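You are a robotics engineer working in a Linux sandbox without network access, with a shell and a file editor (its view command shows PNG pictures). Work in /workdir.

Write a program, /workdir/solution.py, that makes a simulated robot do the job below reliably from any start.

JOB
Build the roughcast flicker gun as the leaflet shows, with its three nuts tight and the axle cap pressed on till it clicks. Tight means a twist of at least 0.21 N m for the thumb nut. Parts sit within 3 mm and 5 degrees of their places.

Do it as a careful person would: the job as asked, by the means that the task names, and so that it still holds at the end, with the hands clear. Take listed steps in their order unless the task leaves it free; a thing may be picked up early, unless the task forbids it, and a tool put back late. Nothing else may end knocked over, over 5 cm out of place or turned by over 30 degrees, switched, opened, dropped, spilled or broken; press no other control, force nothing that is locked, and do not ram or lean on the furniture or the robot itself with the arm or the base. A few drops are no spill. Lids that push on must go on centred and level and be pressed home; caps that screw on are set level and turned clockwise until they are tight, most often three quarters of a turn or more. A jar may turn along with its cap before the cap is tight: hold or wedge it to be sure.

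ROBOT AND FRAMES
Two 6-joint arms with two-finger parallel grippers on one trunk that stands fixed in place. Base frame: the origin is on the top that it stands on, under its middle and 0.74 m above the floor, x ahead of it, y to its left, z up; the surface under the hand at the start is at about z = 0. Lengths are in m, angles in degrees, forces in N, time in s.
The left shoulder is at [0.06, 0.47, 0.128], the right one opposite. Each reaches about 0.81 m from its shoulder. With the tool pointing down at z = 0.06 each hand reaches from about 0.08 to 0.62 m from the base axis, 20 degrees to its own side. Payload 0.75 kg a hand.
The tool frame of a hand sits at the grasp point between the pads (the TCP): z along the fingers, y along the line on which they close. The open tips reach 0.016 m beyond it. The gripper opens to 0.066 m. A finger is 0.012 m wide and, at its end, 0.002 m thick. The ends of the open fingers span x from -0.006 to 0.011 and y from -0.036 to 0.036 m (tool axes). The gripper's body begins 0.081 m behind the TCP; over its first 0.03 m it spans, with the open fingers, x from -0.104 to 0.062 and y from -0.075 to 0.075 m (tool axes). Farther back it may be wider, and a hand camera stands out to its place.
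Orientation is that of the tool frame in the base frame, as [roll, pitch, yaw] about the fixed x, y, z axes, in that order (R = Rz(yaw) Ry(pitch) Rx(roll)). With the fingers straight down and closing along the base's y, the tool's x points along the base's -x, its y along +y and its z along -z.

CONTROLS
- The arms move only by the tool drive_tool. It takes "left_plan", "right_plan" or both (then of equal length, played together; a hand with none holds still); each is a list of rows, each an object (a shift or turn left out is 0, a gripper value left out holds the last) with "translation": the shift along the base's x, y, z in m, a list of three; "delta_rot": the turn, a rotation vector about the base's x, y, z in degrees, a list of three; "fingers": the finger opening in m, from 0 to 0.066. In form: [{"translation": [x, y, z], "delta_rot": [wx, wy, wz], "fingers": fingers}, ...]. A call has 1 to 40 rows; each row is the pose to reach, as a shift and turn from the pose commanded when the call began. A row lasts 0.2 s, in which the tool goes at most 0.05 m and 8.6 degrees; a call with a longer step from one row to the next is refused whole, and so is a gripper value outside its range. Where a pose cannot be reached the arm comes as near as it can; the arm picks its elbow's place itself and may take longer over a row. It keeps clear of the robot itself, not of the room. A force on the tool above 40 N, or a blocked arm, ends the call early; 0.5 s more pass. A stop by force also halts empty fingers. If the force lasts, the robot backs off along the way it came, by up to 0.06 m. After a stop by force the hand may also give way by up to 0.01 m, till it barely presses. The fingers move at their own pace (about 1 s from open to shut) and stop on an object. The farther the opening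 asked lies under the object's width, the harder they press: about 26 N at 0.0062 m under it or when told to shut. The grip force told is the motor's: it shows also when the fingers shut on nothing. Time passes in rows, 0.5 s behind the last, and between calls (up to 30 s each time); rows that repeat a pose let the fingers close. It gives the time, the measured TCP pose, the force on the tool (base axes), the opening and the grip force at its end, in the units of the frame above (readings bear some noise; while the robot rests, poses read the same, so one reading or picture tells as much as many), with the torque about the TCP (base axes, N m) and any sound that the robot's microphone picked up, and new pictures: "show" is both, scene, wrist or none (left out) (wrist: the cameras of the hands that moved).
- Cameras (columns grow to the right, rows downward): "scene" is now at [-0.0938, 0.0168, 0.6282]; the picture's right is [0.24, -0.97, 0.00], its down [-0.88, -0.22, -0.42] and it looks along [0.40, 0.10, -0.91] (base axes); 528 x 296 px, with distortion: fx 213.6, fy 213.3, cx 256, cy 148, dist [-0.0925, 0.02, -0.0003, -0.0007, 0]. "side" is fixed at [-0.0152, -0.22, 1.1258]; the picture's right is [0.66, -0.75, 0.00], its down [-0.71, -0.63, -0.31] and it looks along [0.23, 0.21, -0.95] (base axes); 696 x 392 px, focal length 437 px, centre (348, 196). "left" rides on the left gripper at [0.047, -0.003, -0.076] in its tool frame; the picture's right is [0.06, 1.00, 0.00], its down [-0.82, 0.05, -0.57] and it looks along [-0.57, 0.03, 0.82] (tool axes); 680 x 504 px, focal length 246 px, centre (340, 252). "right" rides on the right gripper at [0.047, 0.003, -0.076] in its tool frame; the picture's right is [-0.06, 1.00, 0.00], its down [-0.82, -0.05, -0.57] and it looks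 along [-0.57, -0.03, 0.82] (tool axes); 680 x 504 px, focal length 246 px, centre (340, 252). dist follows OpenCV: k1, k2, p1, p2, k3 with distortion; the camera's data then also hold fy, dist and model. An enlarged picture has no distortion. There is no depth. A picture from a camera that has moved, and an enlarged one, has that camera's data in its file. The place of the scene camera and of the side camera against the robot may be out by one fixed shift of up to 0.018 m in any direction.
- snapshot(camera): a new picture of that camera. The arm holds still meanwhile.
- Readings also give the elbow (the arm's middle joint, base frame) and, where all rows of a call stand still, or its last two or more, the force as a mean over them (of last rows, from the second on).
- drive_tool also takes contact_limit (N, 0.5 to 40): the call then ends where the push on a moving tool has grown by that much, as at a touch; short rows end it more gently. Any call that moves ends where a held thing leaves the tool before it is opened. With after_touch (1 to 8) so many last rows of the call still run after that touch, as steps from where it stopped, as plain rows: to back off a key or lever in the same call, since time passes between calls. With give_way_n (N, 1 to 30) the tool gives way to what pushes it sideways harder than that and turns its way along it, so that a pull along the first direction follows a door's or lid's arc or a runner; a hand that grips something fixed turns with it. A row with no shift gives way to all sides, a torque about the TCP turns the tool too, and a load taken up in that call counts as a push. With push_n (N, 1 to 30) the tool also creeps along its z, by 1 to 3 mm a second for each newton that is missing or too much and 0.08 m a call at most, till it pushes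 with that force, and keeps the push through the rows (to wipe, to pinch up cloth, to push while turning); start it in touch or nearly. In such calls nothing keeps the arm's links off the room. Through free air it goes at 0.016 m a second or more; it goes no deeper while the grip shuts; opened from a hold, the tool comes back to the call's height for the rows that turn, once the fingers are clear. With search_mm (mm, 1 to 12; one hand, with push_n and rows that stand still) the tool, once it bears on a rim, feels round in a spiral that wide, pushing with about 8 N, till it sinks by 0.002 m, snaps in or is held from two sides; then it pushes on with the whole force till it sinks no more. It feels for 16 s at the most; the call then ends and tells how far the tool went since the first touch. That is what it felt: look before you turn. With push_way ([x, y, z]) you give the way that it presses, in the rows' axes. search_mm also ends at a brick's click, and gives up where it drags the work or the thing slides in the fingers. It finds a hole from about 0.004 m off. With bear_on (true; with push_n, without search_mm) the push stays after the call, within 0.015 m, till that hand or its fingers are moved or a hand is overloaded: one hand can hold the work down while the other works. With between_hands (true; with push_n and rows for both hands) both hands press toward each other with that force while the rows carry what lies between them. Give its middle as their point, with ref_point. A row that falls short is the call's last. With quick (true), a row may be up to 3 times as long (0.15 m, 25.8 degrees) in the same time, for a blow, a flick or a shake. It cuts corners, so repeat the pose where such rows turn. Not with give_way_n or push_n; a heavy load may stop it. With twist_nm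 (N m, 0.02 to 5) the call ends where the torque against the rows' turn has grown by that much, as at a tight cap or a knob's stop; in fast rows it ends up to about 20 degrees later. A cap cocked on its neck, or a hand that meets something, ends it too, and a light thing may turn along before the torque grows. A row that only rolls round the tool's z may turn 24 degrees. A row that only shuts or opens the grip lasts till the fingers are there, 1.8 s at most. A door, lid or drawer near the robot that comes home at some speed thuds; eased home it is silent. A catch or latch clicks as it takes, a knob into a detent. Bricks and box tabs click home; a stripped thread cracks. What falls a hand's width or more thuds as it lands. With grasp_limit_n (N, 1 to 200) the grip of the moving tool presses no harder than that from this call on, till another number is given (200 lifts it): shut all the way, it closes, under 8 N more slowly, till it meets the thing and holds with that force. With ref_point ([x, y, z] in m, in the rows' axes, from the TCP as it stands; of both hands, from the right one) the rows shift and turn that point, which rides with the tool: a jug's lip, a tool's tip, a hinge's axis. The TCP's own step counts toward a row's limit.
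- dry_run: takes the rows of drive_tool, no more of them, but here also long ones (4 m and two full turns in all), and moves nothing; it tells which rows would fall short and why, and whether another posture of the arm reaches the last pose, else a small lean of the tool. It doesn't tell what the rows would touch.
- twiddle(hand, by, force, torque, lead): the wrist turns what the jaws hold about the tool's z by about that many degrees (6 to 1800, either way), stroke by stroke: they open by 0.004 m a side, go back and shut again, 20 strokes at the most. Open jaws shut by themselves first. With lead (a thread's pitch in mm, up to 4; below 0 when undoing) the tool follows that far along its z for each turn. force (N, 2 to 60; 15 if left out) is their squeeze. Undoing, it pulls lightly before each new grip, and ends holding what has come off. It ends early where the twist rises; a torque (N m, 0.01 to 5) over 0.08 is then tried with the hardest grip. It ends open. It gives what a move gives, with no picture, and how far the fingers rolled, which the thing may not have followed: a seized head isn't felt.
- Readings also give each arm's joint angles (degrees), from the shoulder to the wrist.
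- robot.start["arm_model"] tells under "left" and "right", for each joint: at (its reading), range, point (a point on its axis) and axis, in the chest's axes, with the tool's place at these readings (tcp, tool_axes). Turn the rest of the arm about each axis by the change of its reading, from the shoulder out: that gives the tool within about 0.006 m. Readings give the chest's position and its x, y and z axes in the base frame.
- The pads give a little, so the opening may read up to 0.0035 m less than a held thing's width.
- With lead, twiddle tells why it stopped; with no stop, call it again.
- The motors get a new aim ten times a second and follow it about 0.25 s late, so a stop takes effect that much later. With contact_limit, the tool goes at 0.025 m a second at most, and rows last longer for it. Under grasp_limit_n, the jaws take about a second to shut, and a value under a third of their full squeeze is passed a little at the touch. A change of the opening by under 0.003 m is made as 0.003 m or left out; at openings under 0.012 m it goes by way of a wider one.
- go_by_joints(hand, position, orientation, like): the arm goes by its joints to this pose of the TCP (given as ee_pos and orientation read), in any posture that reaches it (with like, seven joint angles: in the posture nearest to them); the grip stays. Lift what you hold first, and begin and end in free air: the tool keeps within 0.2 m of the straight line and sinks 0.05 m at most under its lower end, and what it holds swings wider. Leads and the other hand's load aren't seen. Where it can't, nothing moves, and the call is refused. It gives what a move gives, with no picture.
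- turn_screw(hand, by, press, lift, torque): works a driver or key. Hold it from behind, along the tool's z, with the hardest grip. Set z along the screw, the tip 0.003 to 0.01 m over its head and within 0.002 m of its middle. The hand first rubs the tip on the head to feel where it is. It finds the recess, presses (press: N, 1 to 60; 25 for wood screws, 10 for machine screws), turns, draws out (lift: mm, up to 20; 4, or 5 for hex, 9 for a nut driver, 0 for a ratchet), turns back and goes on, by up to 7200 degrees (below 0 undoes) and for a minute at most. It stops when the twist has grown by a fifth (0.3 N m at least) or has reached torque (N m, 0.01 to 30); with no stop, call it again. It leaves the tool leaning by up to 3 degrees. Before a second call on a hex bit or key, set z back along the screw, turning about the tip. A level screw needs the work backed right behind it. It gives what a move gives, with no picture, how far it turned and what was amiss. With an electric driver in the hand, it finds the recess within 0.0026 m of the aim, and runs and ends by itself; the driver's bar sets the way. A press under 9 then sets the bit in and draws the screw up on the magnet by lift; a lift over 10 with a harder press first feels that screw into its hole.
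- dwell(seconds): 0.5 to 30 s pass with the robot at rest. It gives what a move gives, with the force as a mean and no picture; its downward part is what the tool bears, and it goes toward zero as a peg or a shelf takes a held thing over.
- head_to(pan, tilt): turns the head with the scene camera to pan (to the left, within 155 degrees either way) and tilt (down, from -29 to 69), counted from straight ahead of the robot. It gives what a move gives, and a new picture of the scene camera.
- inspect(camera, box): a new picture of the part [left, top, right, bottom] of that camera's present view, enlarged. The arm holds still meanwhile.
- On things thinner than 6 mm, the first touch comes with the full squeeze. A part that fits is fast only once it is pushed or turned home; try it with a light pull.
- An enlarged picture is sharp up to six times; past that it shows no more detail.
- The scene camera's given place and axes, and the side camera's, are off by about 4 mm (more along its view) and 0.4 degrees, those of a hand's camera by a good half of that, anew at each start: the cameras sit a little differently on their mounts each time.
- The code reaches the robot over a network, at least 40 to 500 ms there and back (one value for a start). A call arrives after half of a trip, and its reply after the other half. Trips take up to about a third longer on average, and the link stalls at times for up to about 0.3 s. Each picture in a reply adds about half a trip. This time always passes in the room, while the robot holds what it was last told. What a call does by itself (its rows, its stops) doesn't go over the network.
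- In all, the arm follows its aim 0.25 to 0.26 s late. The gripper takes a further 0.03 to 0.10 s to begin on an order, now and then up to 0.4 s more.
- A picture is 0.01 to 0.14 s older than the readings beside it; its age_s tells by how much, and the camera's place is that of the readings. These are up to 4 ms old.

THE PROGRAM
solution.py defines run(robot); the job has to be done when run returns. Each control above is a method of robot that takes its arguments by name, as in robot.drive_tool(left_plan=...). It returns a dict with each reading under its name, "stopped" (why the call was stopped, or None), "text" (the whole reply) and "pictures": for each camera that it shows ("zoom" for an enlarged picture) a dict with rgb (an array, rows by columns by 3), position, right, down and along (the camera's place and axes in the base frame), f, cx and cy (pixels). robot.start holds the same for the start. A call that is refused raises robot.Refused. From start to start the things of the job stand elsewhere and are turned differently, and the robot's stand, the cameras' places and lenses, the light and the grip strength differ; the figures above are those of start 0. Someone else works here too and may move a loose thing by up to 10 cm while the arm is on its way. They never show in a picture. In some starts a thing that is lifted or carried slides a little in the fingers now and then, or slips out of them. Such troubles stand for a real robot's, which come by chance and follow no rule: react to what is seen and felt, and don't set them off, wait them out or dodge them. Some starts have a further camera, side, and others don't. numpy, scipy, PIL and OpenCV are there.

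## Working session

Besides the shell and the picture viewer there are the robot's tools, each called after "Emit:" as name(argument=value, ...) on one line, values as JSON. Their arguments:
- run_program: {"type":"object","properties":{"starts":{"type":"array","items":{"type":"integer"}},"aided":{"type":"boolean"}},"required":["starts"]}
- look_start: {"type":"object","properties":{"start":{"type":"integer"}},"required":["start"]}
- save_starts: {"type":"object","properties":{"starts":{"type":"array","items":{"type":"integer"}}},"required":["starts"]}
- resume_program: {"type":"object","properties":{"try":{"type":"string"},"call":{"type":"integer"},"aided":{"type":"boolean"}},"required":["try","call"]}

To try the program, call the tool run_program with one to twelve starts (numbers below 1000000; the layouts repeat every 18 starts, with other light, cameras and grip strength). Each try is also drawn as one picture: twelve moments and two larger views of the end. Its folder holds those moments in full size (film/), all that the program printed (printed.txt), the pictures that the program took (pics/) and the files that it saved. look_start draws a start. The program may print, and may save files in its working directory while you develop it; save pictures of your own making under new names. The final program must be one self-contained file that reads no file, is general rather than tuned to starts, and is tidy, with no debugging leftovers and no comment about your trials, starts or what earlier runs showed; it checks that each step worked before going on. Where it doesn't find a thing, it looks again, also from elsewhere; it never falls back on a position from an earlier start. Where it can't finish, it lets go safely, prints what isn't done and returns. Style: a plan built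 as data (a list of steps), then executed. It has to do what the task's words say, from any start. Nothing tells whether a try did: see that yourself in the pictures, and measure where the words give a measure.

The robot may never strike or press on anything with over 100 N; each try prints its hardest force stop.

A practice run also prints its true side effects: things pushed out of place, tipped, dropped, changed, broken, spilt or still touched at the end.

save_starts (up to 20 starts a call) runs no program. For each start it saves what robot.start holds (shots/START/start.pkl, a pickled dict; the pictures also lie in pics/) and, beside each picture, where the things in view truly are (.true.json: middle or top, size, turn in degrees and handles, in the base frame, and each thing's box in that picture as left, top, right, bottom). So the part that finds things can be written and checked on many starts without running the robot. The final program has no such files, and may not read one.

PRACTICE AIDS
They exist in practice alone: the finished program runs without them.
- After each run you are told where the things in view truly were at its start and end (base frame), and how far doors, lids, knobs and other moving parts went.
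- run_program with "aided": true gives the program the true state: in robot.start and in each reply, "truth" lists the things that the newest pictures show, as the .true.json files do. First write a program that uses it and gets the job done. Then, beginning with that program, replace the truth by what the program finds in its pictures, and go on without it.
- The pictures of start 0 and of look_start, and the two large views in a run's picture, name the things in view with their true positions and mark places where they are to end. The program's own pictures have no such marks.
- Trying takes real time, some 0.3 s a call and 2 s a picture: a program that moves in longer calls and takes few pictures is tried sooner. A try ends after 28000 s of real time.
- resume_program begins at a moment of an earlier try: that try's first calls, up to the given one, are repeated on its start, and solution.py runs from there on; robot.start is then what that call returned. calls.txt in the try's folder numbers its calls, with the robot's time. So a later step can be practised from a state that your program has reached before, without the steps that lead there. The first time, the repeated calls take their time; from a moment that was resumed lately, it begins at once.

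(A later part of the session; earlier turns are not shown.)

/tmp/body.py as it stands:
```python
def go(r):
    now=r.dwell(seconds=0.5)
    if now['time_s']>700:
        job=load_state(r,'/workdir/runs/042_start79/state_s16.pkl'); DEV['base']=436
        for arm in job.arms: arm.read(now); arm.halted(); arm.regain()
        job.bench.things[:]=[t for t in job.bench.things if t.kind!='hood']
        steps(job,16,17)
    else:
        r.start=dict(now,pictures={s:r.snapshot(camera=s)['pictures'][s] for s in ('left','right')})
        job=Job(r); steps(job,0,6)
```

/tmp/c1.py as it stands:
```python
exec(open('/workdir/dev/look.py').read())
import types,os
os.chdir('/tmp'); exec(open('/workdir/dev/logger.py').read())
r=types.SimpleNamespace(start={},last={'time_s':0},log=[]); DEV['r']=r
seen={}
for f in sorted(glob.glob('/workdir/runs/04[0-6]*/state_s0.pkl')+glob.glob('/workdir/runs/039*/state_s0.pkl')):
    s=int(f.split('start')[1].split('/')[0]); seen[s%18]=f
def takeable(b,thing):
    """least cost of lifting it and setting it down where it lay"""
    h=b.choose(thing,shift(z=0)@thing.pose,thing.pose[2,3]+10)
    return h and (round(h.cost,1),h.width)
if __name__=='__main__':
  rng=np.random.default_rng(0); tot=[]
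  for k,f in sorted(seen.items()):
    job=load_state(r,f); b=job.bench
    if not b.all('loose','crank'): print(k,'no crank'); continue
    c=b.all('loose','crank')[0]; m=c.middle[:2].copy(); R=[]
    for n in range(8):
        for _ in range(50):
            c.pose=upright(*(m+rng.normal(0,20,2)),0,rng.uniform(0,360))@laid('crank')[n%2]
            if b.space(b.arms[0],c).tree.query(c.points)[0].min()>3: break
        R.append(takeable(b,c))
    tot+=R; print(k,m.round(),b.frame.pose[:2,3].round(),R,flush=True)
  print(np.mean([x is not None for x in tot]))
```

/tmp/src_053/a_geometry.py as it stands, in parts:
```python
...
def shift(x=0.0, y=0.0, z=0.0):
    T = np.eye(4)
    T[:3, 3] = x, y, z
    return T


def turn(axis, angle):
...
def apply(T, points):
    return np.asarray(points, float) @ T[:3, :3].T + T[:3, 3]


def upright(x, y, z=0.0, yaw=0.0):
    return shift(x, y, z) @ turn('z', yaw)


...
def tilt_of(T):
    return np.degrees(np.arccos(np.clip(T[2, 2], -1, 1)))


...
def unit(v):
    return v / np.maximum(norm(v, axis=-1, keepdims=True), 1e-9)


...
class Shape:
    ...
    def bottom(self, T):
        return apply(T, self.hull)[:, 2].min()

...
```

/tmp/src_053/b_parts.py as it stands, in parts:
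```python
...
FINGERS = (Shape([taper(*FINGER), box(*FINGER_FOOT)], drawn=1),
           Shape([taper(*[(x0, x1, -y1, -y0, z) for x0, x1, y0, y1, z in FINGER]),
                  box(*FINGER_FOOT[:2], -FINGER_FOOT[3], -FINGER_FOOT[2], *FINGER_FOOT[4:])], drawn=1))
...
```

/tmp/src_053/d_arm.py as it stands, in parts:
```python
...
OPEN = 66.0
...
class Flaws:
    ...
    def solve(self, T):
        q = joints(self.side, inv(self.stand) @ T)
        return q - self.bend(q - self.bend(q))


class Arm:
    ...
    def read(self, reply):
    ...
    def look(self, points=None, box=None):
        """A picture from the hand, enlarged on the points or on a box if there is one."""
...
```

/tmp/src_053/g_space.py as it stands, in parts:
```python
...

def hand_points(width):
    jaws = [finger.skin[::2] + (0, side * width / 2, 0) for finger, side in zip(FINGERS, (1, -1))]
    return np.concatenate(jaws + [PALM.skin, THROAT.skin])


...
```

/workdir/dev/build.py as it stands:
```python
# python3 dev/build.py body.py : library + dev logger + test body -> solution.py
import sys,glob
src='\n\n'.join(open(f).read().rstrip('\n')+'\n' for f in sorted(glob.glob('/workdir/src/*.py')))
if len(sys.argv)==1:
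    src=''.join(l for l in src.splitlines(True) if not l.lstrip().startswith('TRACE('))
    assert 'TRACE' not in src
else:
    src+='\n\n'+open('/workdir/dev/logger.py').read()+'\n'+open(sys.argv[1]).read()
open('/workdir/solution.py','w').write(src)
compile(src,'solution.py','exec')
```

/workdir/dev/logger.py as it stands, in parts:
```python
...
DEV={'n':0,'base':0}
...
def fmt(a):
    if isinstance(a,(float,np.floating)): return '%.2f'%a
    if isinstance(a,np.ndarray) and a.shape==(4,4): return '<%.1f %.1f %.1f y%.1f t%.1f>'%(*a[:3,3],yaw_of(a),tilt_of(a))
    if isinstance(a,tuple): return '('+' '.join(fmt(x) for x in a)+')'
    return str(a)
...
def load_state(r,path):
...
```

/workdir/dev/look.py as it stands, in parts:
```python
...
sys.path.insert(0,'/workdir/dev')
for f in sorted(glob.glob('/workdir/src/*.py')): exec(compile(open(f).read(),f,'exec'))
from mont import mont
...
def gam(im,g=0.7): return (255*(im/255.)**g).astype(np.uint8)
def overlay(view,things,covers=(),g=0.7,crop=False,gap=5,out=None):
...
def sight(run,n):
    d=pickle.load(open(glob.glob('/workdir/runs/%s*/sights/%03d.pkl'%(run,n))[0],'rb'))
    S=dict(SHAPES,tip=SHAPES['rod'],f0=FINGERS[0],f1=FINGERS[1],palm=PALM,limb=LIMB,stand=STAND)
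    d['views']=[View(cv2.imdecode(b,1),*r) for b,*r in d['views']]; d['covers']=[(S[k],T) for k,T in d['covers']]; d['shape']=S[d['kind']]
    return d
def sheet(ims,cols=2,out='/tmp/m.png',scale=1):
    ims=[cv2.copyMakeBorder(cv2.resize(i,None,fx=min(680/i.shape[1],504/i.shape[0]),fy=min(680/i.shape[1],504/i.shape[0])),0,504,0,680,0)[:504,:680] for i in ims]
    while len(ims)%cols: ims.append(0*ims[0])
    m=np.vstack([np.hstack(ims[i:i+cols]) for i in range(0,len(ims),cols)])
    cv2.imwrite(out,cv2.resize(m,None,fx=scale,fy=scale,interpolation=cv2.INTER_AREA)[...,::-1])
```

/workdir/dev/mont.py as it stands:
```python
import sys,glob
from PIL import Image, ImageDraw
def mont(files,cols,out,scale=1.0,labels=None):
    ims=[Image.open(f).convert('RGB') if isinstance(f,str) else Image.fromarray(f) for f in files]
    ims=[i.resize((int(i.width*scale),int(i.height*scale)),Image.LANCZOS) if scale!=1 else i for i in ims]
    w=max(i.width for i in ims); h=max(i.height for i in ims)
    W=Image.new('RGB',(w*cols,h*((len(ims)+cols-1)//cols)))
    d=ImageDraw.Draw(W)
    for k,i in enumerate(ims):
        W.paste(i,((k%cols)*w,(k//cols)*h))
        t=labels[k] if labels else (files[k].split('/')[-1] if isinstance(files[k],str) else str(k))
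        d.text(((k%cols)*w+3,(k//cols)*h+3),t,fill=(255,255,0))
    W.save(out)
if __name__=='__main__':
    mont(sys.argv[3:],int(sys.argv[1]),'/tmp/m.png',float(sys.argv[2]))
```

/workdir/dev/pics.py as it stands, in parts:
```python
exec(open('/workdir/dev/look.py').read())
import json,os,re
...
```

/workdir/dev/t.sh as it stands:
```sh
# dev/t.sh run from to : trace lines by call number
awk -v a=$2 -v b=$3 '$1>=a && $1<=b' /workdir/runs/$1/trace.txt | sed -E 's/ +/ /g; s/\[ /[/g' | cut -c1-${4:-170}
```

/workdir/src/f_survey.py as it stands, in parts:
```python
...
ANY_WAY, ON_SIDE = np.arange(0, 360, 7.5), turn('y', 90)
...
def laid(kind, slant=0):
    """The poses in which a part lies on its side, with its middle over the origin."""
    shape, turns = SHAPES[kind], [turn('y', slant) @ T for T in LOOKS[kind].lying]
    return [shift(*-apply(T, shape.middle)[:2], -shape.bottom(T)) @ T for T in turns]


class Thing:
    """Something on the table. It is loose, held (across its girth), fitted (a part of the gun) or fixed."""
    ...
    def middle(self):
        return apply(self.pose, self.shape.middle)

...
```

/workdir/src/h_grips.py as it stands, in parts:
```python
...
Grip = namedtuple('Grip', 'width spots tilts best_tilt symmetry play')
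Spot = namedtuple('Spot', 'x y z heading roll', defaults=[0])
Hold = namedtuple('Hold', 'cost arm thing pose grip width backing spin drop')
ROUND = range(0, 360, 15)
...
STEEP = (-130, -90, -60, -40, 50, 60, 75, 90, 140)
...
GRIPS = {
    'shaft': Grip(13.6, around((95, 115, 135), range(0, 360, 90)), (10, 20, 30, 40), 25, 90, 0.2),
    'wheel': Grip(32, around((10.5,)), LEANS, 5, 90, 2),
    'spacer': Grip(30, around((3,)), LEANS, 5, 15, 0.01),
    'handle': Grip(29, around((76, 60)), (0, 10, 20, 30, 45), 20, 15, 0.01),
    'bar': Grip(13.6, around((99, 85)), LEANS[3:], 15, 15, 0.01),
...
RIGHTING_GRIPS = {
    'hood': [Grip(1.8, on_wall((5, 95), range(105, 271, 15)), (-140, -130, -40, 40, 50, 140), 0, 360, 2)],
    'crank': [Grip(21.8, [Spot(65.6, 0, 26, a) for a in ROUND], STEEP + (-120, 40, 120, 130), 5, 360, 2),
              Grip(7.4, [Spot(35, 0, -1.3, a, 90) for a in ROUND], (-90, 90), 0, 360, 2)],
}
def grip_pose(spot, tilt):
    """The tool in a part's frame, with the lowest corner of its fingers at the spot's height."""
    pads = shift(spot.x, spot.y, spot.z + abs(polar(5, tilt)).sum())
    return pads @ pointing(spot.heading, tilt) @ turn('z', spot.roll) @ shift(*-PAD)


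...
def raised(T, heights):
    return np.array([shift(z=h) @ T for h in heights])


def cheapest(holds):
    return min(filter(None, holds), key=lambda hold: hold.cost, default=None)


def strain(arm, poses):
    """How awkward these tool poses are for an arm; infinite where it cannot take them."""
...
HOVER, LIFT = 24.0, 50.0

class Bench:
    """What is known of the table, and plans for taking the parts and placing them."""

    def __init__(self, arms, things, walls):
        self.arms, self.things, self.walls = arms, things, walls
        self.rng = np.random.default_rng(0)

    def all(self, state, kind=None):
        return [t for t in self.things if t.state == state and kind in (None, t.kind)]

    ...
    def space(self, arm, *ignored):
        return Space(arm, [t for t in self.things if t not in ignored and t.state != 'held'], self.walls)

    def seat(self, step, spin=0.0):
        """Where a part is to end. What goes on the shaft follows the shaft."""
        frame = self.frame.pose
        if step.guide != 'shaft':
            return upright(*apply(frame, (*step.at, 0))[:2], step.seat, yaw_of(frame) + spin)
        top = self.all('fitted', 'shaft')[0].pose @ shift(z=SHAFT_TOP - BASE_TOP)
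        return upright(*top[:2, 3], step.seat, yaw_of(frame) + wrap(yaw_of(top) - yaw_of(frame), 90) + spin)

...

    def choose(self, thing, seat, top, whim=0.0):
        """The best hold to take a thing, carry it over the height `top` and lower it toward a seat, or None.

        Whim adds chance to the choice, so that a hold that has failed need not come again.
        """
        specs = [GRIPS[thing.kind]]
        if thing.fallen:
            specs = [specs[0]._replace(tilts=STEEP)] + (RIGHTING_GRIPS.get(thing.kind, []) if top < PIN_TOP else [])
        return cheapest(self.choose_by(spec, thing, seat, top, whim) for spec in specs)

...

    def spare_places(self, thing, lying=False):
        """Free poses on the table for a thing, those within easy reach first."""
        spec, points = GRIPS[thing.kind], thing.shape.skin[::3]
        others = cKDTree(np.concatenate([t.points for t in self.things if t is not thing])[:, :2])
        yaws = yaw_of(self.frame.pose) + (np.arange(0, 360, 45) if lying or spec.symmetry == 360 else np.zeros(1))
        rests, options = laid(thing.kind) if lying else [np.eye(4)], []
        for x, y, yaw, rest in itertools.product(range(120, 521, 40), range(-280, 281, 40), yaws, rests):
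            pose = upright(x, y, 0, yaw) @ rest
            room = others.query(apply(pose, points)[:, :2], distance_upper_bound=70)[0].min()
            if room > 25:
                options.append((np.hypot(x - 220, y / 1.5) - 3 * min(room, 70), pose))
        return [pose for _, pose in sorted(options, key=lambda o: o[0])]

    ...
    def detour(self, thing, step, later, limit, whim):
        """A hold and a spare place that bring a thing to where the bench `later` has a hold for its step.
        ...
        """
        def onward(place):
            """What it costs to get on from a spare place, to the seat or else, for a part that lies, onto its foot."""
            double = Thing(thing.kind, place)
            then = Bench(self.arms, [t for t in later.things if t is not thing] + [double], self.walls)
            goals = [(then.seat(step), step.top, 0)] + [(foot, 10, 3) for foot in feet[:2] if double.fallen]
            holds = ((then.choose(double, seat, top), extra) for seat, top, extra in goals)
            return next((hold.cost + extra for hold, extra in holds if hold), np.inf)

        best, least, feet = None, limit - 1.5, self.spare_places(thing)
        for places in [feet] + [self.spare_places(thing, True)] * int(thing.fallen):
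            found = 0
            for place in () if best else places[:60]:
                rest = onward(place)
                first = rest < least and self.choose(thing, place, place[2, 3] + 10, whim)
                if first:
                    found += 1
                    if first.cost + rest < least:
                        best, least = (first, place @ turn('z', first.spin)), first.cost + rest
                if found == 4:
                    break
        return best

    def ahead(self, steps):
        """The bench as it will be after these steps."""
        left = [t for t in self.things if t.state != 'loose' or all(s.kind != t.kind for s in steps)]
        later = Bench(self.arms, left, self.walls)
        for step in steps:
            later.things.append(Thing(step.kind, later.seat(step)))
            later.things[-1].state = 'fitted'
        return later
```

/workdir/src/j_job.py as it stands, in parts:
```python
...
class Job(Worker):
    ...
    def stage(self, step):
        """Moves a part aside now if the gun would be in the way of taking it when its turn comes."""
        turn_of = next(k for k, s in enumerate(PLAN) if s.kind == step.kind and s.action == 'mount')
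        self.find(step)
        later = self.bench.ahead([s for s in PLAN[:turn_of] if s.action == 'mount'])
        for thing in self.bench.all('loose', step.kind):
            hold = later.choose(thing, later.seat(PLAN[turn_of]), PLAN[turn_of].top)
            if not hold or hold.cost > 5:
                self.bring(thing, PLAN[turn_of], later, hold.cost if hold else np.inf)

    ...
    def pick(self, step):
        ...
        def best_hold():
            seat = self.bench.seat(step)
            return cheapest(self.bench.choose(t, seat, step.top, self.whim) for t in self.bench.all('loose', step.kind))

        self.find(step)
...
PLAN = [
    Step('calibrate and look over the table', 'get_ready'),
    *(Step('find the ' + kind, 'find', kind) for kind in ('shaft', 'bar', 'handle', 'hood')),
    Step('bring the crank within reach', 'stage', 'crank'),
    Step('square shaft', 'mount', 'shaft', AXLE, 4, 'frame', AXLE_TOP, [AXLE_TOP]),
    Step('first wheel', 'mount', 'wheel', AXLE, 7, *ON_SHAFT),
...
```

```bash
cd /workdir && cp src/h_grips.py /tmp/h_before.py && cat > /tmp/ed6.py <<'E'
p='/workdir/src/h_grips.py'; s=open(p).read()
a=s.index("    def choose(self"); b=s.index("    def spare_places")
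s=s[:a]+s[b:]
holds='''class Holds:
    """The ways to take a thing where it is. Whim adds chance, so that a hold that has failed need not come again."""

    def __init__(self, bench, thing, whim=0.0):
        self.thing, self.poses, self.specs = thing, [thing.pose], [GRIPS[thing.kind]]
        self.spaces = {arm: (bench.space(arm, thing), bench.space(arm)) for arm in bench.arms}
        if thing.fallen:
            self.specs = [self.specs[0]._replace(tilts=STEEP)] + RIGHTING_GRIPS.get(thing.kind, [])
            if thing.kind in ('handle', 'bar', 'spacer'):
                self.poses.append(thing.pose @ shift(z=thing.shape.high[2]) @ turn('x', 180))
        self.takes, self.rooms = [], {}
        for arm, pose, spec in itertools.product(bench.arms, self.poses, self.specs):
            for spot, tilt in itertools.product(spec.spots, spec.tilts):
                tool = pose @ grip_pose(spot, tilt)
                cost = strain(arm, raised(tool, (0, LIFT))) if tilt_of(tool) > 115 else np.inf
                if cost < np.inf:
                    self.takes.append(Take(cost + whim * bench.rng.random(), arm, pose, spec, spot, tilt))

    def approach(self, take):
        """The hold that a take gives, with the cost of its narrowness, or None if the hand has no room for it."""
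        arm, width, fallen = take.arm, take.spec.width, self.thing.fallen
        (others, everything), grip = self.spaces[arm], grip_pose(take.spot, take.tilt)
        grip = grip @ shift(z=-np.clip(1.3 * (2.5 - FINGERS[0].bottom(take.pose @ grip)), 0, 7))
        tool, hand = take.pose @ grip, hand_points(min(width + 26, OPEN))
        for reach in (45, 65, 85, 110) if apply(tool, hand)[:, 2].min() > 0.5 - 2 * fallen else ():
            back = unit((0, 0, 1) - tool[:3, 2]) * reach
            if everything.gap(arm.flaws.solve(shift(*back) @ tool), hand) > 9:
                way = arm.flaws.solve(np.array([shift(*back * k / 3) @ tool for k in range(3)] + [shift(z=LIFT) @ tool]))
                closing = np.concatenate([hand_points(width + spare) for spare in (0, 9, 18)])
                gap = min(others.gap(way[0], closing) + 1, *(others.gap(q, hand) for q in way))
                if gap > 3 and not (fallen and min(everything.gap(q, hand) for q in way[:3]) < 3):
                    return Hold(((20 - gap) / 9) ** 2, arm, self.thing, take.pose, grip, width, shift(*back), 0, 0)
                break
        return None

    def toward(self, seat, top=None):
        """The best hold to carry the thing over the height `top` and lower it toward a seat, or None.

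        Without a top, the seat is a place on the table.
        """
        rise, leeway = HOVER + (10 if top is None else top - seat[2, 3]), 60 if self.thing.fallen and top is None else 18
        drops = np.r_[np.arange(0, rise - HOVER, 6), rise - 10, rise + 10][::-1]

        @functools.cache
        def put_strain(arm, spot, tilt):
            return strain(arm, raised(seat @ grip_pose(spot, tilt), (max(rise - 100, 0), rise + 10)))

        @functools.cache
        def put_room(arm, spot, tilt, width):
            reached = np.inf
            for drop, q in zip(drops, arm.flaws.solve(raised(seat @ grip_pose(spot, tilt), drops))):
                if self.spaces[arm][0].gap(q, hand_points(width + 4), 6) < 2.8:
                    break
                reached = drop
            return reached if reached <= max(min(rise - HOVER - 20, 75), 0) else np.inf

        options, best = [], None
        for k, take in enumerate(self.takes):
            if self.rooms.get(k, True) and (top is None or take.spec is self.specs[0]):
                cost = take.cost + ((take.tilt - take.spec.best_tilt) / leeway) ** 2
                for spin in range(0, 360, take.spec.symmetry):
                    turned = take.spot._replace(heading=(take.spot.heading + spin) % 360)
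                    options.append((cost + put_strain(take.arm, turned, take.tilt), k, turned))
        for cost, k, turned in sorted(options):
            take, least = self.takes[k], best.cost if best else np.inf
            if cost >= least:
                break
            drop = put_room(take.arm, turned, take.tilt, take.spec.width)
            if cost + drop / 25 < least:
                hold = self.rooms[k] = self.rooms[k] if k in self.rooms else self.approach(take)
                if hold and cost + drop / 25 + hold.cost < least:
                    best = hold._replace(cost=cost + drop / 25 + hold.cost, spin=turned.heading - take.spot.heading, drop=drop)
        return best


'''
s=s.replace("class Bench:",holds+"class Bench:")
s=s.replace("Hold = namedtuple(","Take = namedtuple('Take', 'cost arm pose spec spot tilt')\nHold = namedtuple(")
s=s.replace('''def cheapest(holds):
    return min(filter(None, holds), key=lambda hold: hold.cost, default=None)


''','')
a=s.index("        def onward(place):"); b=s.index("    def ahead(")
s=s[:a]+'''        def onward(place):
            """What it costs to get on from a spare place: to the seat or, for a part that lies there, onto its foot."""
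            double = Thing(thing.kind, place)
            then = Holds(Bench(self.arms, [t for t in later.things if t is not thing] + [double], self.walls), double)
            direct = then.toward(later.seat(step), step.top)
            righting = double.fallen and next(filter(None, map(then.toward, feet[:120])), None)
            return min(direct.cost if direct else np.inf, righting.cost + 3 if righting else np.inf)

        holds, feet, best, least = Holds(self, thing, whim), self.spare_places(thing), None, limit - 1.5
        for places in (feet, self.spare_places(thing, True) if thing.fallen else []):
            found, firsts = 0, ((holds.toward(place), place) for place in (() if best else places))
            for first, place in itertools.islice((way for way in firsts if way[0]), 60):
                rest = onward(place) if first.cost < least else np.inf
                found += rest < least
                if first.cost + rest < least:
                    best, least = (first, place @ turn('z', first.spin)), first.cost + rest
                if found == 4:
                    break
        return best

'''+s[b:]
open(p,'w').write(s)
def sub(f,a,b,n=1):
    s=open('/workdir/src/'+f).read(); assert s.count(a)==n,(f,a,s.count(a)); open('/workdir/src/'+f,'w').write(s.replace(a,b))
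J='j_job.py'
sub(J,"later.choose(thing, later.seat(PLAN[turn_of]), PLAN[turn_of].top)","Holds(later, thing).toward(later.seat(PLAN[turn_of]), PLAN[turn_of].top)")
sub(J,'''            return cheapest(self.bench.choose(t, seat, step.top, self.whim) for t in self.bench.all('loose', step.kind))
''','''            holds = [Holds(self.bench, t, self.whim).toward(seat, step.top) for t in self.bench.all('loose', step.kind)]
            return min(filter(None, holds), key=lambda hold: hold.cost, default=None)
''')
sub('g_space.py',"def hand_points(width):","@functools.lru_cache(64)\ndef hand_points(width):")
E
python3 /tmp/ed6.py; cat > /tmp/c4.py <<'E'
# same choices as before for upright parts?
import sys,pickle
exec(open('/workdir/dev/look.py').read().replace('/workdir/src/',sys.argv[1]))
import types,os
os.chdir('/tmp'); exec(open('/workdir/dev/logger.py').read())
r=types.SimpleNamespace(start={},last={'time_s':0},log=[]); DEV['r']=r
out=[]; t0=time.time()
for run in ('040_start59','040_start62','040_start67','039_start55'):
    job=load_state(r,'/workdir/runs/%s/state_s0.pkl'%run); b=job.bench; M=[s for s in PLAN if s.action=='mount']
    for n,step in enumerate(M):
        later=b.ahead(M[:n]); L=b.all('loose',step.kind)
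        if not L: continue
        t=L[0]
        if t not in later.things: later.things.append(t)
        h=later.choose(t,later.seat(step),step.top) if hasattr(later,'choose') else Holds(later,t).toward(later.seat(step),step.top)
        w=b.detour(t,step,later,h.cost if h else np.inf,0) if not h or h.cost>5 else None
        print(run,step.name,h and ('%.2f'%h.cost,h.arm.side,fmt(h.grip),fmt(h.backing),h.spin%360,h.drop),w and ('%.2f'%w[0].cost,fmt(w[0].grip),fmt(w[1])))
print(time.time()-t0,file=sys.stderr)
E
python3 /tmp/c4.py /tmp/src_048/ > /tmp/o1.txt & python3 /tmp/c4.py /workdir/src/ > /tmp/o2.txt; wait; diff /tmp/o1.txt /tmp/o2.txt; wc -l /tmp/o1.txt
```

```text
43c43
< 040_start67 handle ('11.09', 'left', '<-8.3 0.0 74.5 y0.0 t120.0>', '<0.4 -16.8 41.8 y0.0 t0.0>', 315, np.float64(0.0)) ('4.49', '<-9.6 2.6 71.4 y-15.0 t105.0>', '<120.0 -80.0 0.0 y-142.2 t0.0>')
---
> 040_start67 handle ('11.09', 'left', '<-8.3 0.0 74.5 y0.0 t120.0>', '<0.4 -16.8 41.8 y0.0 t0.0>', 315, np.float64(0.0)) ('2.85', '<-9.6 2.6 71.4 y-15.0 t105.0>', '<200.0 120.0 0.0 y67.8 t0.0>')
50c50
< 040_start67 crank None ('2.80', '<4.3 -4.3 23.9 y-45.0 t160.0>', '<160.0 -80.0 0.0 y-127.2 t0.0>')
---
> 040_start67 crank None ('2.79', '<4.3 -4.3 23.9 y-45.0 t160.0>', '<120.0 -80.0 0.0 y-127.2 t0.0>')
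68 /tmp/o1.txt68.9635238647461
79.60291242599487
```

```bash
cd /workdir && cat > /tmp/c5.py <<'E'
__name__='x'
import sys
exec(open('/tmp/c1.py').read())
part=int(sys.argv[1]); rng=np.random.default_rng(part); tot=[]
k0=next(k for k,s in enumerate(PLAN) if s.kind=='crank' and s.action=='mount'); step=PLAN[k0]
for k,f in ([(105,'/workdir/runs/054_start105/state_s4.pkl')] if part==0 else [])+sorted(seen.items())[part::2]:
    job=load_state(r,f); b=job.bench
    c=b.all('loose','crank')[0]; m=c.middle[:2].copy()
    later=b.ahead([s for s in PLAN[:k0] if s.action=='mount'])
    for n in range(2 if k<100 else 1):
        for _ in range(50*(k<100)):
            c.pose=upright(*(m+rng.normal(0,20,2)),0,rng.uniform(0,360))@laid('crank')[n%2]
            if b.space(b.arms[0],c).tree.query(c.points)[0].min()>3: break
        t0=time.time(); w=b.detour(c,step,later,np.inf,0)
        H=Holds(b,c); n_t=sum(bool(H.approach(t)) for t in H.takes)
        print(k,c.middle.round(),n_t,w and ('%.1f'%w[0].cost,w[0].width,w[0].arm.side,fmt(w[1])),'%.0f'%(time.time()-t0),flush=True)
E
(timeout 560 python3 /tmp/c5.py 0 > /tmp/o1.txt & timeout 560 python3 /tmp/c5.py 1 > /tmp/o2.txt; wait); cat /tmp/o1.txt /tmp/o2.txt
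```

```text
105 [459.   2.  13.] 3 ('3.1', 21.8, 'right', '<193.0 18.2 15.0 y-177.9 t90.0>') 233
0 [396.   6.  13.] 5 ('4.3', 7.4, 'right', '<219.5 234.4 15.0 y-83.9 t90.0>') 22
0 [427.  -1.  13.] 2 ('2.4', 21.8, 'right', '<239.5 162.7 15.0 y148.3 t90.0>') 34
2 [488.  74.  13.] 1 ('5.2', 7.4, 'left', '<279.2 125.1 15.0 y-137.1 t90.0>') 105
2 [468.  47.  13.] 1 ('3.2', 21.8, 'left', '<230.0 145.8 15.0 y-174.9 t90.0>') 27
4 [476. -50.  13.] 2 ('2.8', 7.4, 'right', '<159.5 161.9 15.0 y-141.6 t90.0>') 78
4 [442. -56.  13.] 2 ('4.9', 21.8, 'right', '<96.6 -48.1 15.0 y-89.4 t90.0>') 28
1 [505.  78.  13.] 0 None 17
1 [491.  79.  13.] 1 ('5.4', 21.8, 'left', '<239.4 -3.1 15.0 y139.9 t90.0>') 69
3 [482.  39.  13.] 0 None 23
3 [482.  45.  13.] 0 None 18
5 [481.   3.  13.] 1 ('4.4', 21.8, 'left', '<238.9 7.4 15.0 y-133.6 t90.0>') 53
5 [492.  30.  13.] 0 None 12
7 [410.  14.  13.] 0 None 21
7 [437.  -8.  13.] 4 ('5.7', 21.8, 'right', '<143.7 48.3 15.0 y91.1 t90.0>') 58
9 [462.  42.  13.] 0 None 22
9 [468.  62.  13.] 2 ('4.9', 21.8, 'left', '<131.7 -67.6 15.0 y8.7 t90.0>') 46
11 [472. 151.  13.] 4 ('2.7', 21.8, 'left', '<201.0 -46.8 15.0 y45.4 t90.0>') 19
11 [457. 158.  13.] 1 ('2.8', 7.4, 'left', '<198.8 -79.5 15.0 y52.6 t90.0>') 112
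```

```bash
cd /workdir && cat > /tmp/c6.py <<'E'
__name__='x'
import sys
exec(open('/tmp/c1.py').read())
part=int(sys.argv[1]); rng=np.random.default_rng(part); tot=[]
FINE=np.arange(0,360,7.5)
V={'now':RIGHTING_GRIPS['crank'],
 'more':[Grip(21.8, [Spot(65.6, 0, z, a) for z in (18,33) for a in ROUND], STEEP + (-120, 40, 120, 130), 5, 360, 2),Grip(7.4, [Spot(x, 0, -1.3, a, 90) for x in (27,42) for a in FINE], (-90, 90), 0, 360, 2)],
 'faces':[Grip(16, [Spot(0, 0, 3, a, 90) for a in FINE], (-90, 90), 0, 360, 2),Grip(50, [Spot(65.6, 0, 20, a, 90) for a in FINE], (-90, 90), 0, 360, 2)],
 'tilts':[Grip(21.8, [Spot(65.6, 0, 26, a) for a in FINE], (-140,-105,-75,-50,105), 5, 360, 2)]}
for k,f in sorted(seen.items())[part::2]:
    job=load_state(r,f); b=job.bench
    c=b.all('loose','crank')[0]; m=c.middle[:2].copy()
    for n in range(6):
        for _ in range(50*(k<100)):
            c.pose=upright(*(m+rng.normal(0,20,2)),0,rng.uniform(0,360))@laid('crank')[n%2]
            if b.space(b.arms[0],c).tree.query(c.points)[0].min()>3: break
        R=[]
        for name,g in V.items():
            RIGHTING_GRIPS['crank']=g
            H=Holds(b,c); R.append(any(H.approach(t) for t in H.takes))
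            if name=='now' and R[0]: R=[1,1,1,1]; break
        tot.append(R)
tot=np.array(tot,bool); print(len(tot),tot[:,0].mean(),[(tot[:,0]|tot[:,j]).mean() for j in (1,2,3)],tot.any(1).mean())
E
(timeout 560 python3 /tmp/c6.py 0 > /tmp/o1.txt & timeout 560 python3 /tmp/c6.py 1 > /tmp/o2.txt; wait); cat /tmp/o1.txt /tmp/o2.txt
```

```text
54 0.8148148148148148 [np.float64(0.8703703703703703), np.float64(0.9074074074074074), np.float64(0.9074074074074074)] 0.9259259259259259
54 0.7777777777777778 [np.float64(0.8518518518518519), np.float64(0.8888888888888888), np.float64(0.8888888888888888)] 0.9629629629629629
```

```bash
cd /workdir && python3 - <<'E'
p='/workdir/src/h_grips.py'; s=open(p).read()
a=s.index("    'crank': [Grip(21.8"); b=s.index("}\n",a)
s=s[:a]+'''    'crank': [Grip(21.8, [Spot(65.6, 0, 26, a) for a in ANY_WAY], [*range(-135, -44, 15), *range(45, 136, 15)], 5, 360, 2),
              Grip(7.4, [Spot(x, 0, -1.3, a, 90) for x in (30, 40) for a in ANY_WAY], (-90, 90), 0, 360, 2)],
'''+s[b:]
open(p,'w').write(s)
E
python3 dev/build.py /tmp/body.py
```

```text
(no output)
```

Emit:
resume_program(try="048_start105", call=127, aided=true)

```text
start 105: the program ran to its end; ended at 464 s after 123 calls; force stops 0; side effects: none; picture: runs/055_start105/film.png
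truly, at the start (base frame, m): flicker gun frame middle [0.341, 0.043, 0.085], turned -84.0 degrees; square shaft middle [0.315, 0.46, 0.092], turned -90.0 degrees; spring comb wheel middle [0.262, 0.242, 0.009], turned -91.0 degrees; nylon spacer middle [0.47, -0.399, 0.006], turned -111.0 degrees; spring comb wheel middle [0.065, 0.315, 0.009], turned 92.0 degrees; nylon spacer middle [0.148, -0.144, 0.006], turned 126.0 degrees; spring comb wheel middle [0.254, -0.14, 0.009], turned -82.0 degrees; nylon spacer middle [0.098, -0.275, 0.006], turned 105.0 degrees; spring comb wheel middle [0.316, -0.457, 0.009], turned -5.0 degrees; flicker bar middle [0.38, 0.46, 0.07], turned -90.0 degrees; wooden carrying handle middle [0.563, 0.36, 0.056], turned -178.0 degrees; curved hood middle [0.426, -0.259, 0.056], turned -97.0 degrees; upper side plate middle [0.423, 0.281, 0.013], turned -91.0 degrees; crank middle [0.485, -0.007, 0.025], turned -90.0 degrees; thumb nut middle [0.192, 0.085, 0.007], turned -107.0 degrees; thumb nut middle [0.166, 0.218, 0.007], turned 22.0 degrees
truly, at the end (base frame, m): flicker gun frame middle [0.341, 0.043, 0.085], turned -84.0 degrees; square shaft middle [0.338, 0.037, 0.082], turned -174.0 degrees; spring comb wheel middle [0.262, 0.242, 0.009], turned -91.0 degrees; nylon spacer middle [0.47, -0.399, 0.006], turned -111.0 degrees; spring comb wheel middle [0.065, 0.315, 0.009], turned 92.0 degrees; nylon spacer middle [0.148, -0.144, 0.006], turned 126.0 degrees; spring comb wheel middle [0.254, -0.14, 0.009], turned -82.0 degrees; nylon spacer middle [0.098, -0.275, 0.006], turned 105.0 degrees; spring comb wheel middle [0.316, -0.457, 0.009], turned -5.0 degrees; flicker bar middle [0.38, 0.46, 0.07], turned -90.0 degrees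; wooden carrying handle middle [0.563, 0.36, 0.056], turned -178.0 degrees; curved hood middle [0.426, -0.259, 0.056], turned -97.0 degrees; upper side plate middle [0.423, 0.281, 0.013], turned -91.0 degrees; crank middle [0.155, 0.045, 0.013], turned -174.0 degrees; thumb nut middle [0.192, 0.085, 0.007], turned -107.0 degrees; thumb nut middle [0.166, 0.218, 0.007], turned 22.0 degrees
DONE
wall 534 cpu 399 calls 123
```

```bash
cd /workdir; dev/t.sh 055_start105 0 9999 200 | sed -n 2,40p
```

```text
74 330s STATE s0 74
74 330s STATE s1 74
74 330s STATE s2 74
74 330s STATE s3 74
74 330s STATE s4 74
74 330s detour crank inf (right 3.10 <193.0 18.2 15.0 y-177.9 t90.0>)
80 372s sight#2 crank <473.9 38.2 15.5 y-75.9 t90.3> d [0.5 0.8 -0.1 0.1 0.6 -0.5] m 0.54/0.53 seen 1.00
82 377s at grip 0.80 [-0.87 0.55 -2.42]
83 378s shut 20.70 [-1.02 -0.48 0.93 -0.14 0.02 -0.34]
86 380s sight#3 crank <472.9 39.0 64.6 y-76.4 t89.9> d [-1.5 -0.7 0.4 -0.4 0.5 -0.7] m 0.51/0.46 seen 0.98
86 380s in hand 20.70 [-1.36 -1.01 0.53 -0.4 0.48 -0.67]
89 399s sight#4 crank <189.7 17.0 37.8 y-177.3 t89.8> d [0. -0.3 0.1 -0.8 0.2 0.1] m 0.51/0.45 seen 0.96
89 399s in hand 20.70 [-0.08 -0.2 0.06 -0.75 0.2 0.05]
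95 411s sight#5 crank <190.0 19.0 15.0 y-179.1 t90.7> d [2.8 0.1 1.1 0.7 -0.2 -1. ] m 0.56/0.54 seen 0.94
95 411s STATE s5 95
95 411s == square shaft left 0.31 <318.2 455.1 14.0 y-0.8 t0.0> <-3.3 0.0 132.6 y0.0 t150.0> 0 0.00
100 424s sight#6 shaft <316.7 454.5 14.4 y-0.2 t0.1> d [-1.6 -0.7 0.4 0. -0.1 0.6] m 0.78/0.71 seen 0.97
102 429s at grip 0.80 [0.03 1.05 0.13]
103 430s shut 13.70 [0.11 1.26 0.3 -0.09 0.15 -0.67]
106 432s sight#7 shaft <317.6 453.6 64.7 y-0.9 t1.1> d [2.7 0.6 0.5 -0.2 -1.2 -0. ] m 0.76/0.69 seen 0.91
106 432s in hand 13.70 [2.55 0.56 0.25 -0.23 -1.16 -0. ]
107 432s sight#8 frame <339.2 31.8 -0.1 y-84.3 t0.0> d [-0. 0.1 -0. -0. 0. 0. ] m 0.85/0.83 seen 0.96
110 440s sight#9 shaft <307.0 50.3 186.0 y-84.2 t0.3> d [-0.2 -0.2 -2.4 -0. 0.1 0. ] m 0.74/0.61 seen 0.92
110 440s in hand 13.70 [-0.23 -0.18 -2.5 -0.02 0.08 0.05]
111 440s sight#10 frame <339.1 31.7 -0.1 y-84.4 t0.1> d [0.1 -0.1 -0.1 -0.1 0.1 -0.1] m 0.83/0.80 seen 0.51
113 445s above [-1.14 1.18 0.04 0.04 0.47 0.29]
114 446s peck [-0.46 1.57 0.16 0.32 -0.36 0.18] [4.3 -4.8 7.5]
115 449s peck [-0.43 0.79 -2.44 0.3 -0.67 0.29] [2.1 -4.2 2.4]
117 452s above [0.22 -0.01 0.94 -0.04 0.57 -0.01]
118 453s peck [-0.74 0.14 -10.94 -0.14 0.2 -0.12] [4.8 -7.9 2.6]
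119 461s down [-1.74 -1.09 0.25 -0.08 0.38 -0.36] [-3.1 3.9 7.8] None
123 464s sight#11 shaft <338.9 31.7 3.4 y-84.4 t0.2> d [-0.2 -0.4 -0.6 -0. -0.2 0. ] m 0.65/0.51 seen 0.58
123 464s seated square shaft (0.86 0.16) 1.16
123 464s STATE s6 123
```

```bash
cd /workdir && cat > /tmp/c7.py <<'E'
exec(open('/workdir/dev/look.py').read())
ims=[]
for n in (2,3,5):
    d=sight('055_start105',n); v=d['views'][-1]
    ims+=[gam(v.rgb),overlay(v,[(d['shape'],d['pose'])],d['covers'],gap=5)]
sheet(ims)
E
python3 /tmp/c7.py
```

```text
(no output)
```

View /tmp/m.png

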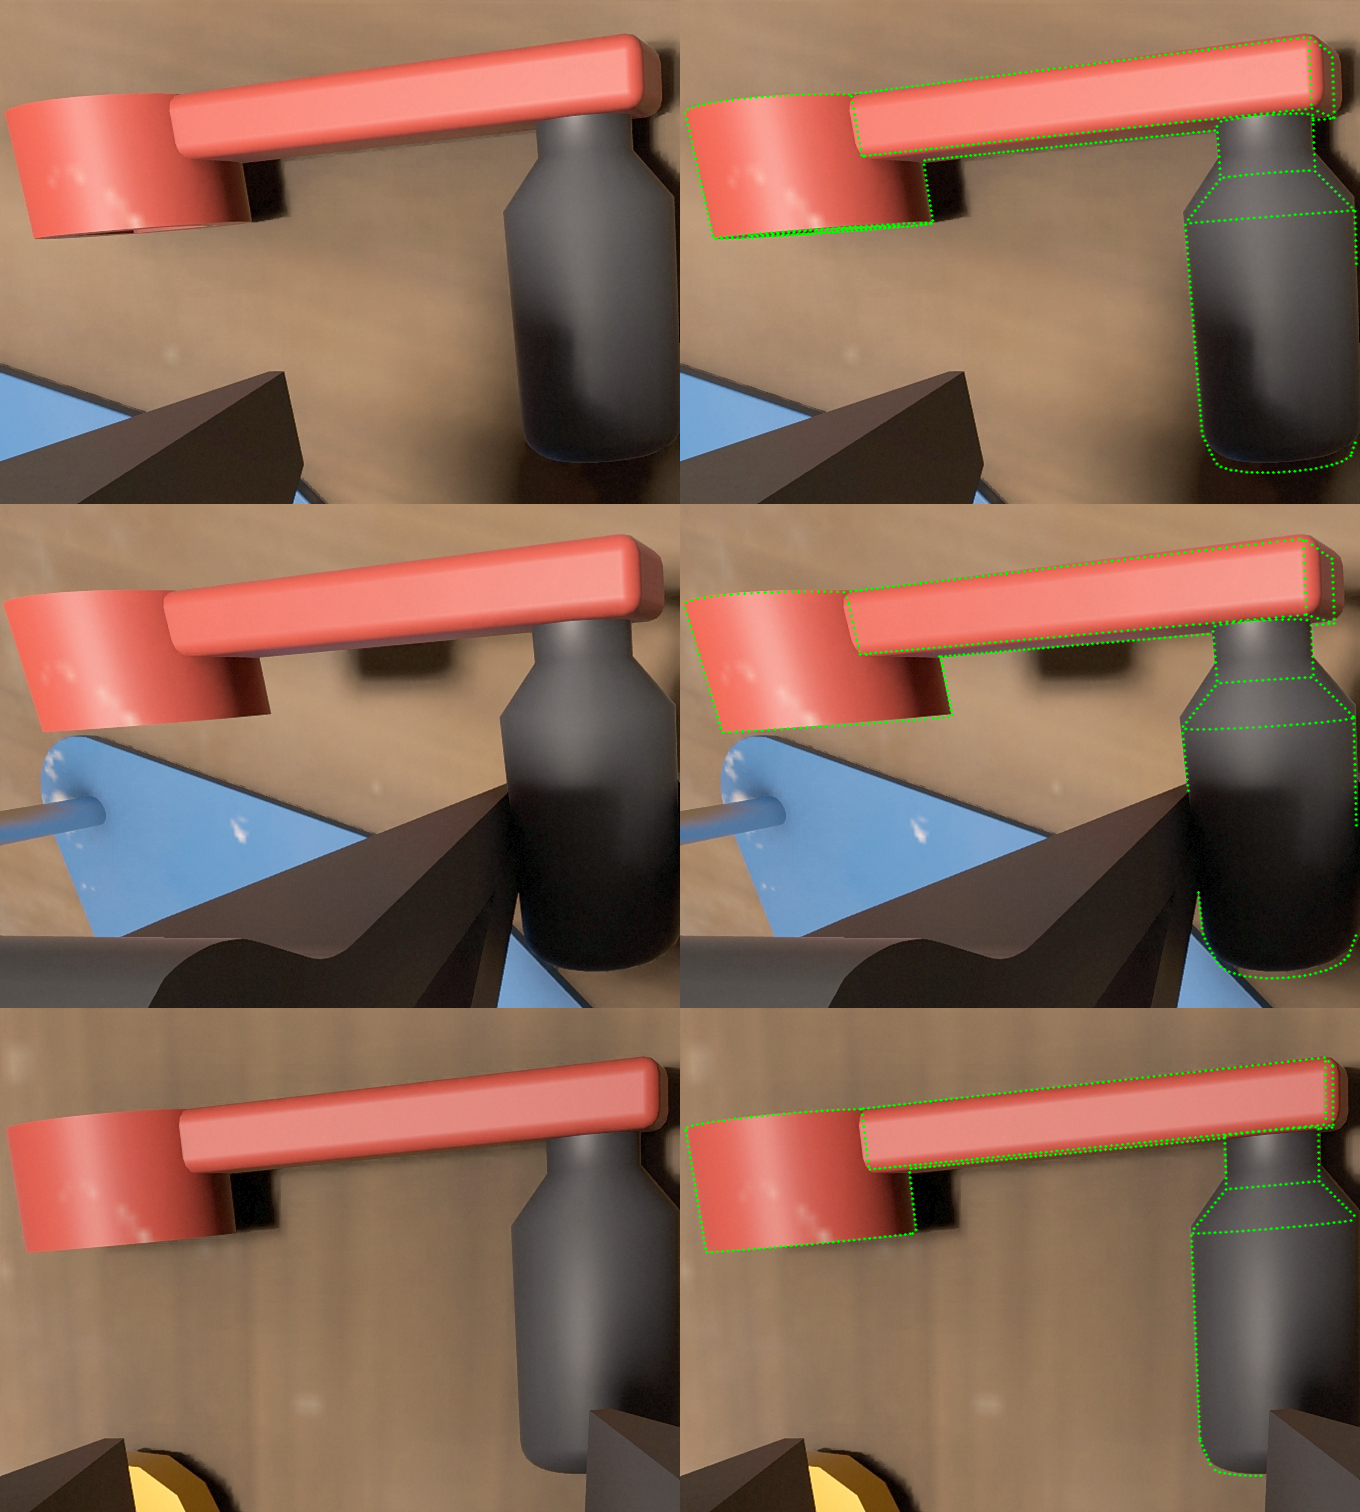

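```bash
cd /workdir && ls && wc -l src/* && cat dev/build.py && ls dev
```

```text
dev
pics
runs
shots
solution.py
src
start0
   205 src/a_geometry.py
    62 src/b_parts.py
   278 src/c_vision.py
   261 src/d_arm.py
   113 src/e_rig.py
   216 src/f_survey.py
    75 src/g_space.py
   233 src/h_grips.py
   251 src/i_worker.py
   389 src/j_job.py
  2083 total
# python3 dev/build.py body.py : library + dev logger + test body -> solution.py
import sys,glob
src='\n\n'.join(open(f).read().rstrip('\n')+'\n' for f in sorted(glob.glob('/workdir/src/*.py')))
if len(sys.argv)==1:
    src=''.join(l for l in src.splitlines(True) if not l.lstrip().startswith('TRACE('))
    assert 'TRACE' not in src
else:
    src+='\n\n'+open('/workdir/dev/logger.py').read()+'\n'+open(sys.argv[1]).read()
open('/workdir/solution.py','w').write(src)
compile(src,'solution.py','exec')
base0.py
build.py
dims.py
drop.py
dry.py
end.py
full.py
lay.py
lg.py
logger.py
look.py
meas.py
mont.py
nuts.py
old_job.txt
ortho.py
pics.py
reg004.pkl
reg5.py
sets.py
show.py
slips.py
steps.py
t.sh
tr.py
truth.py
views2.pkl
```

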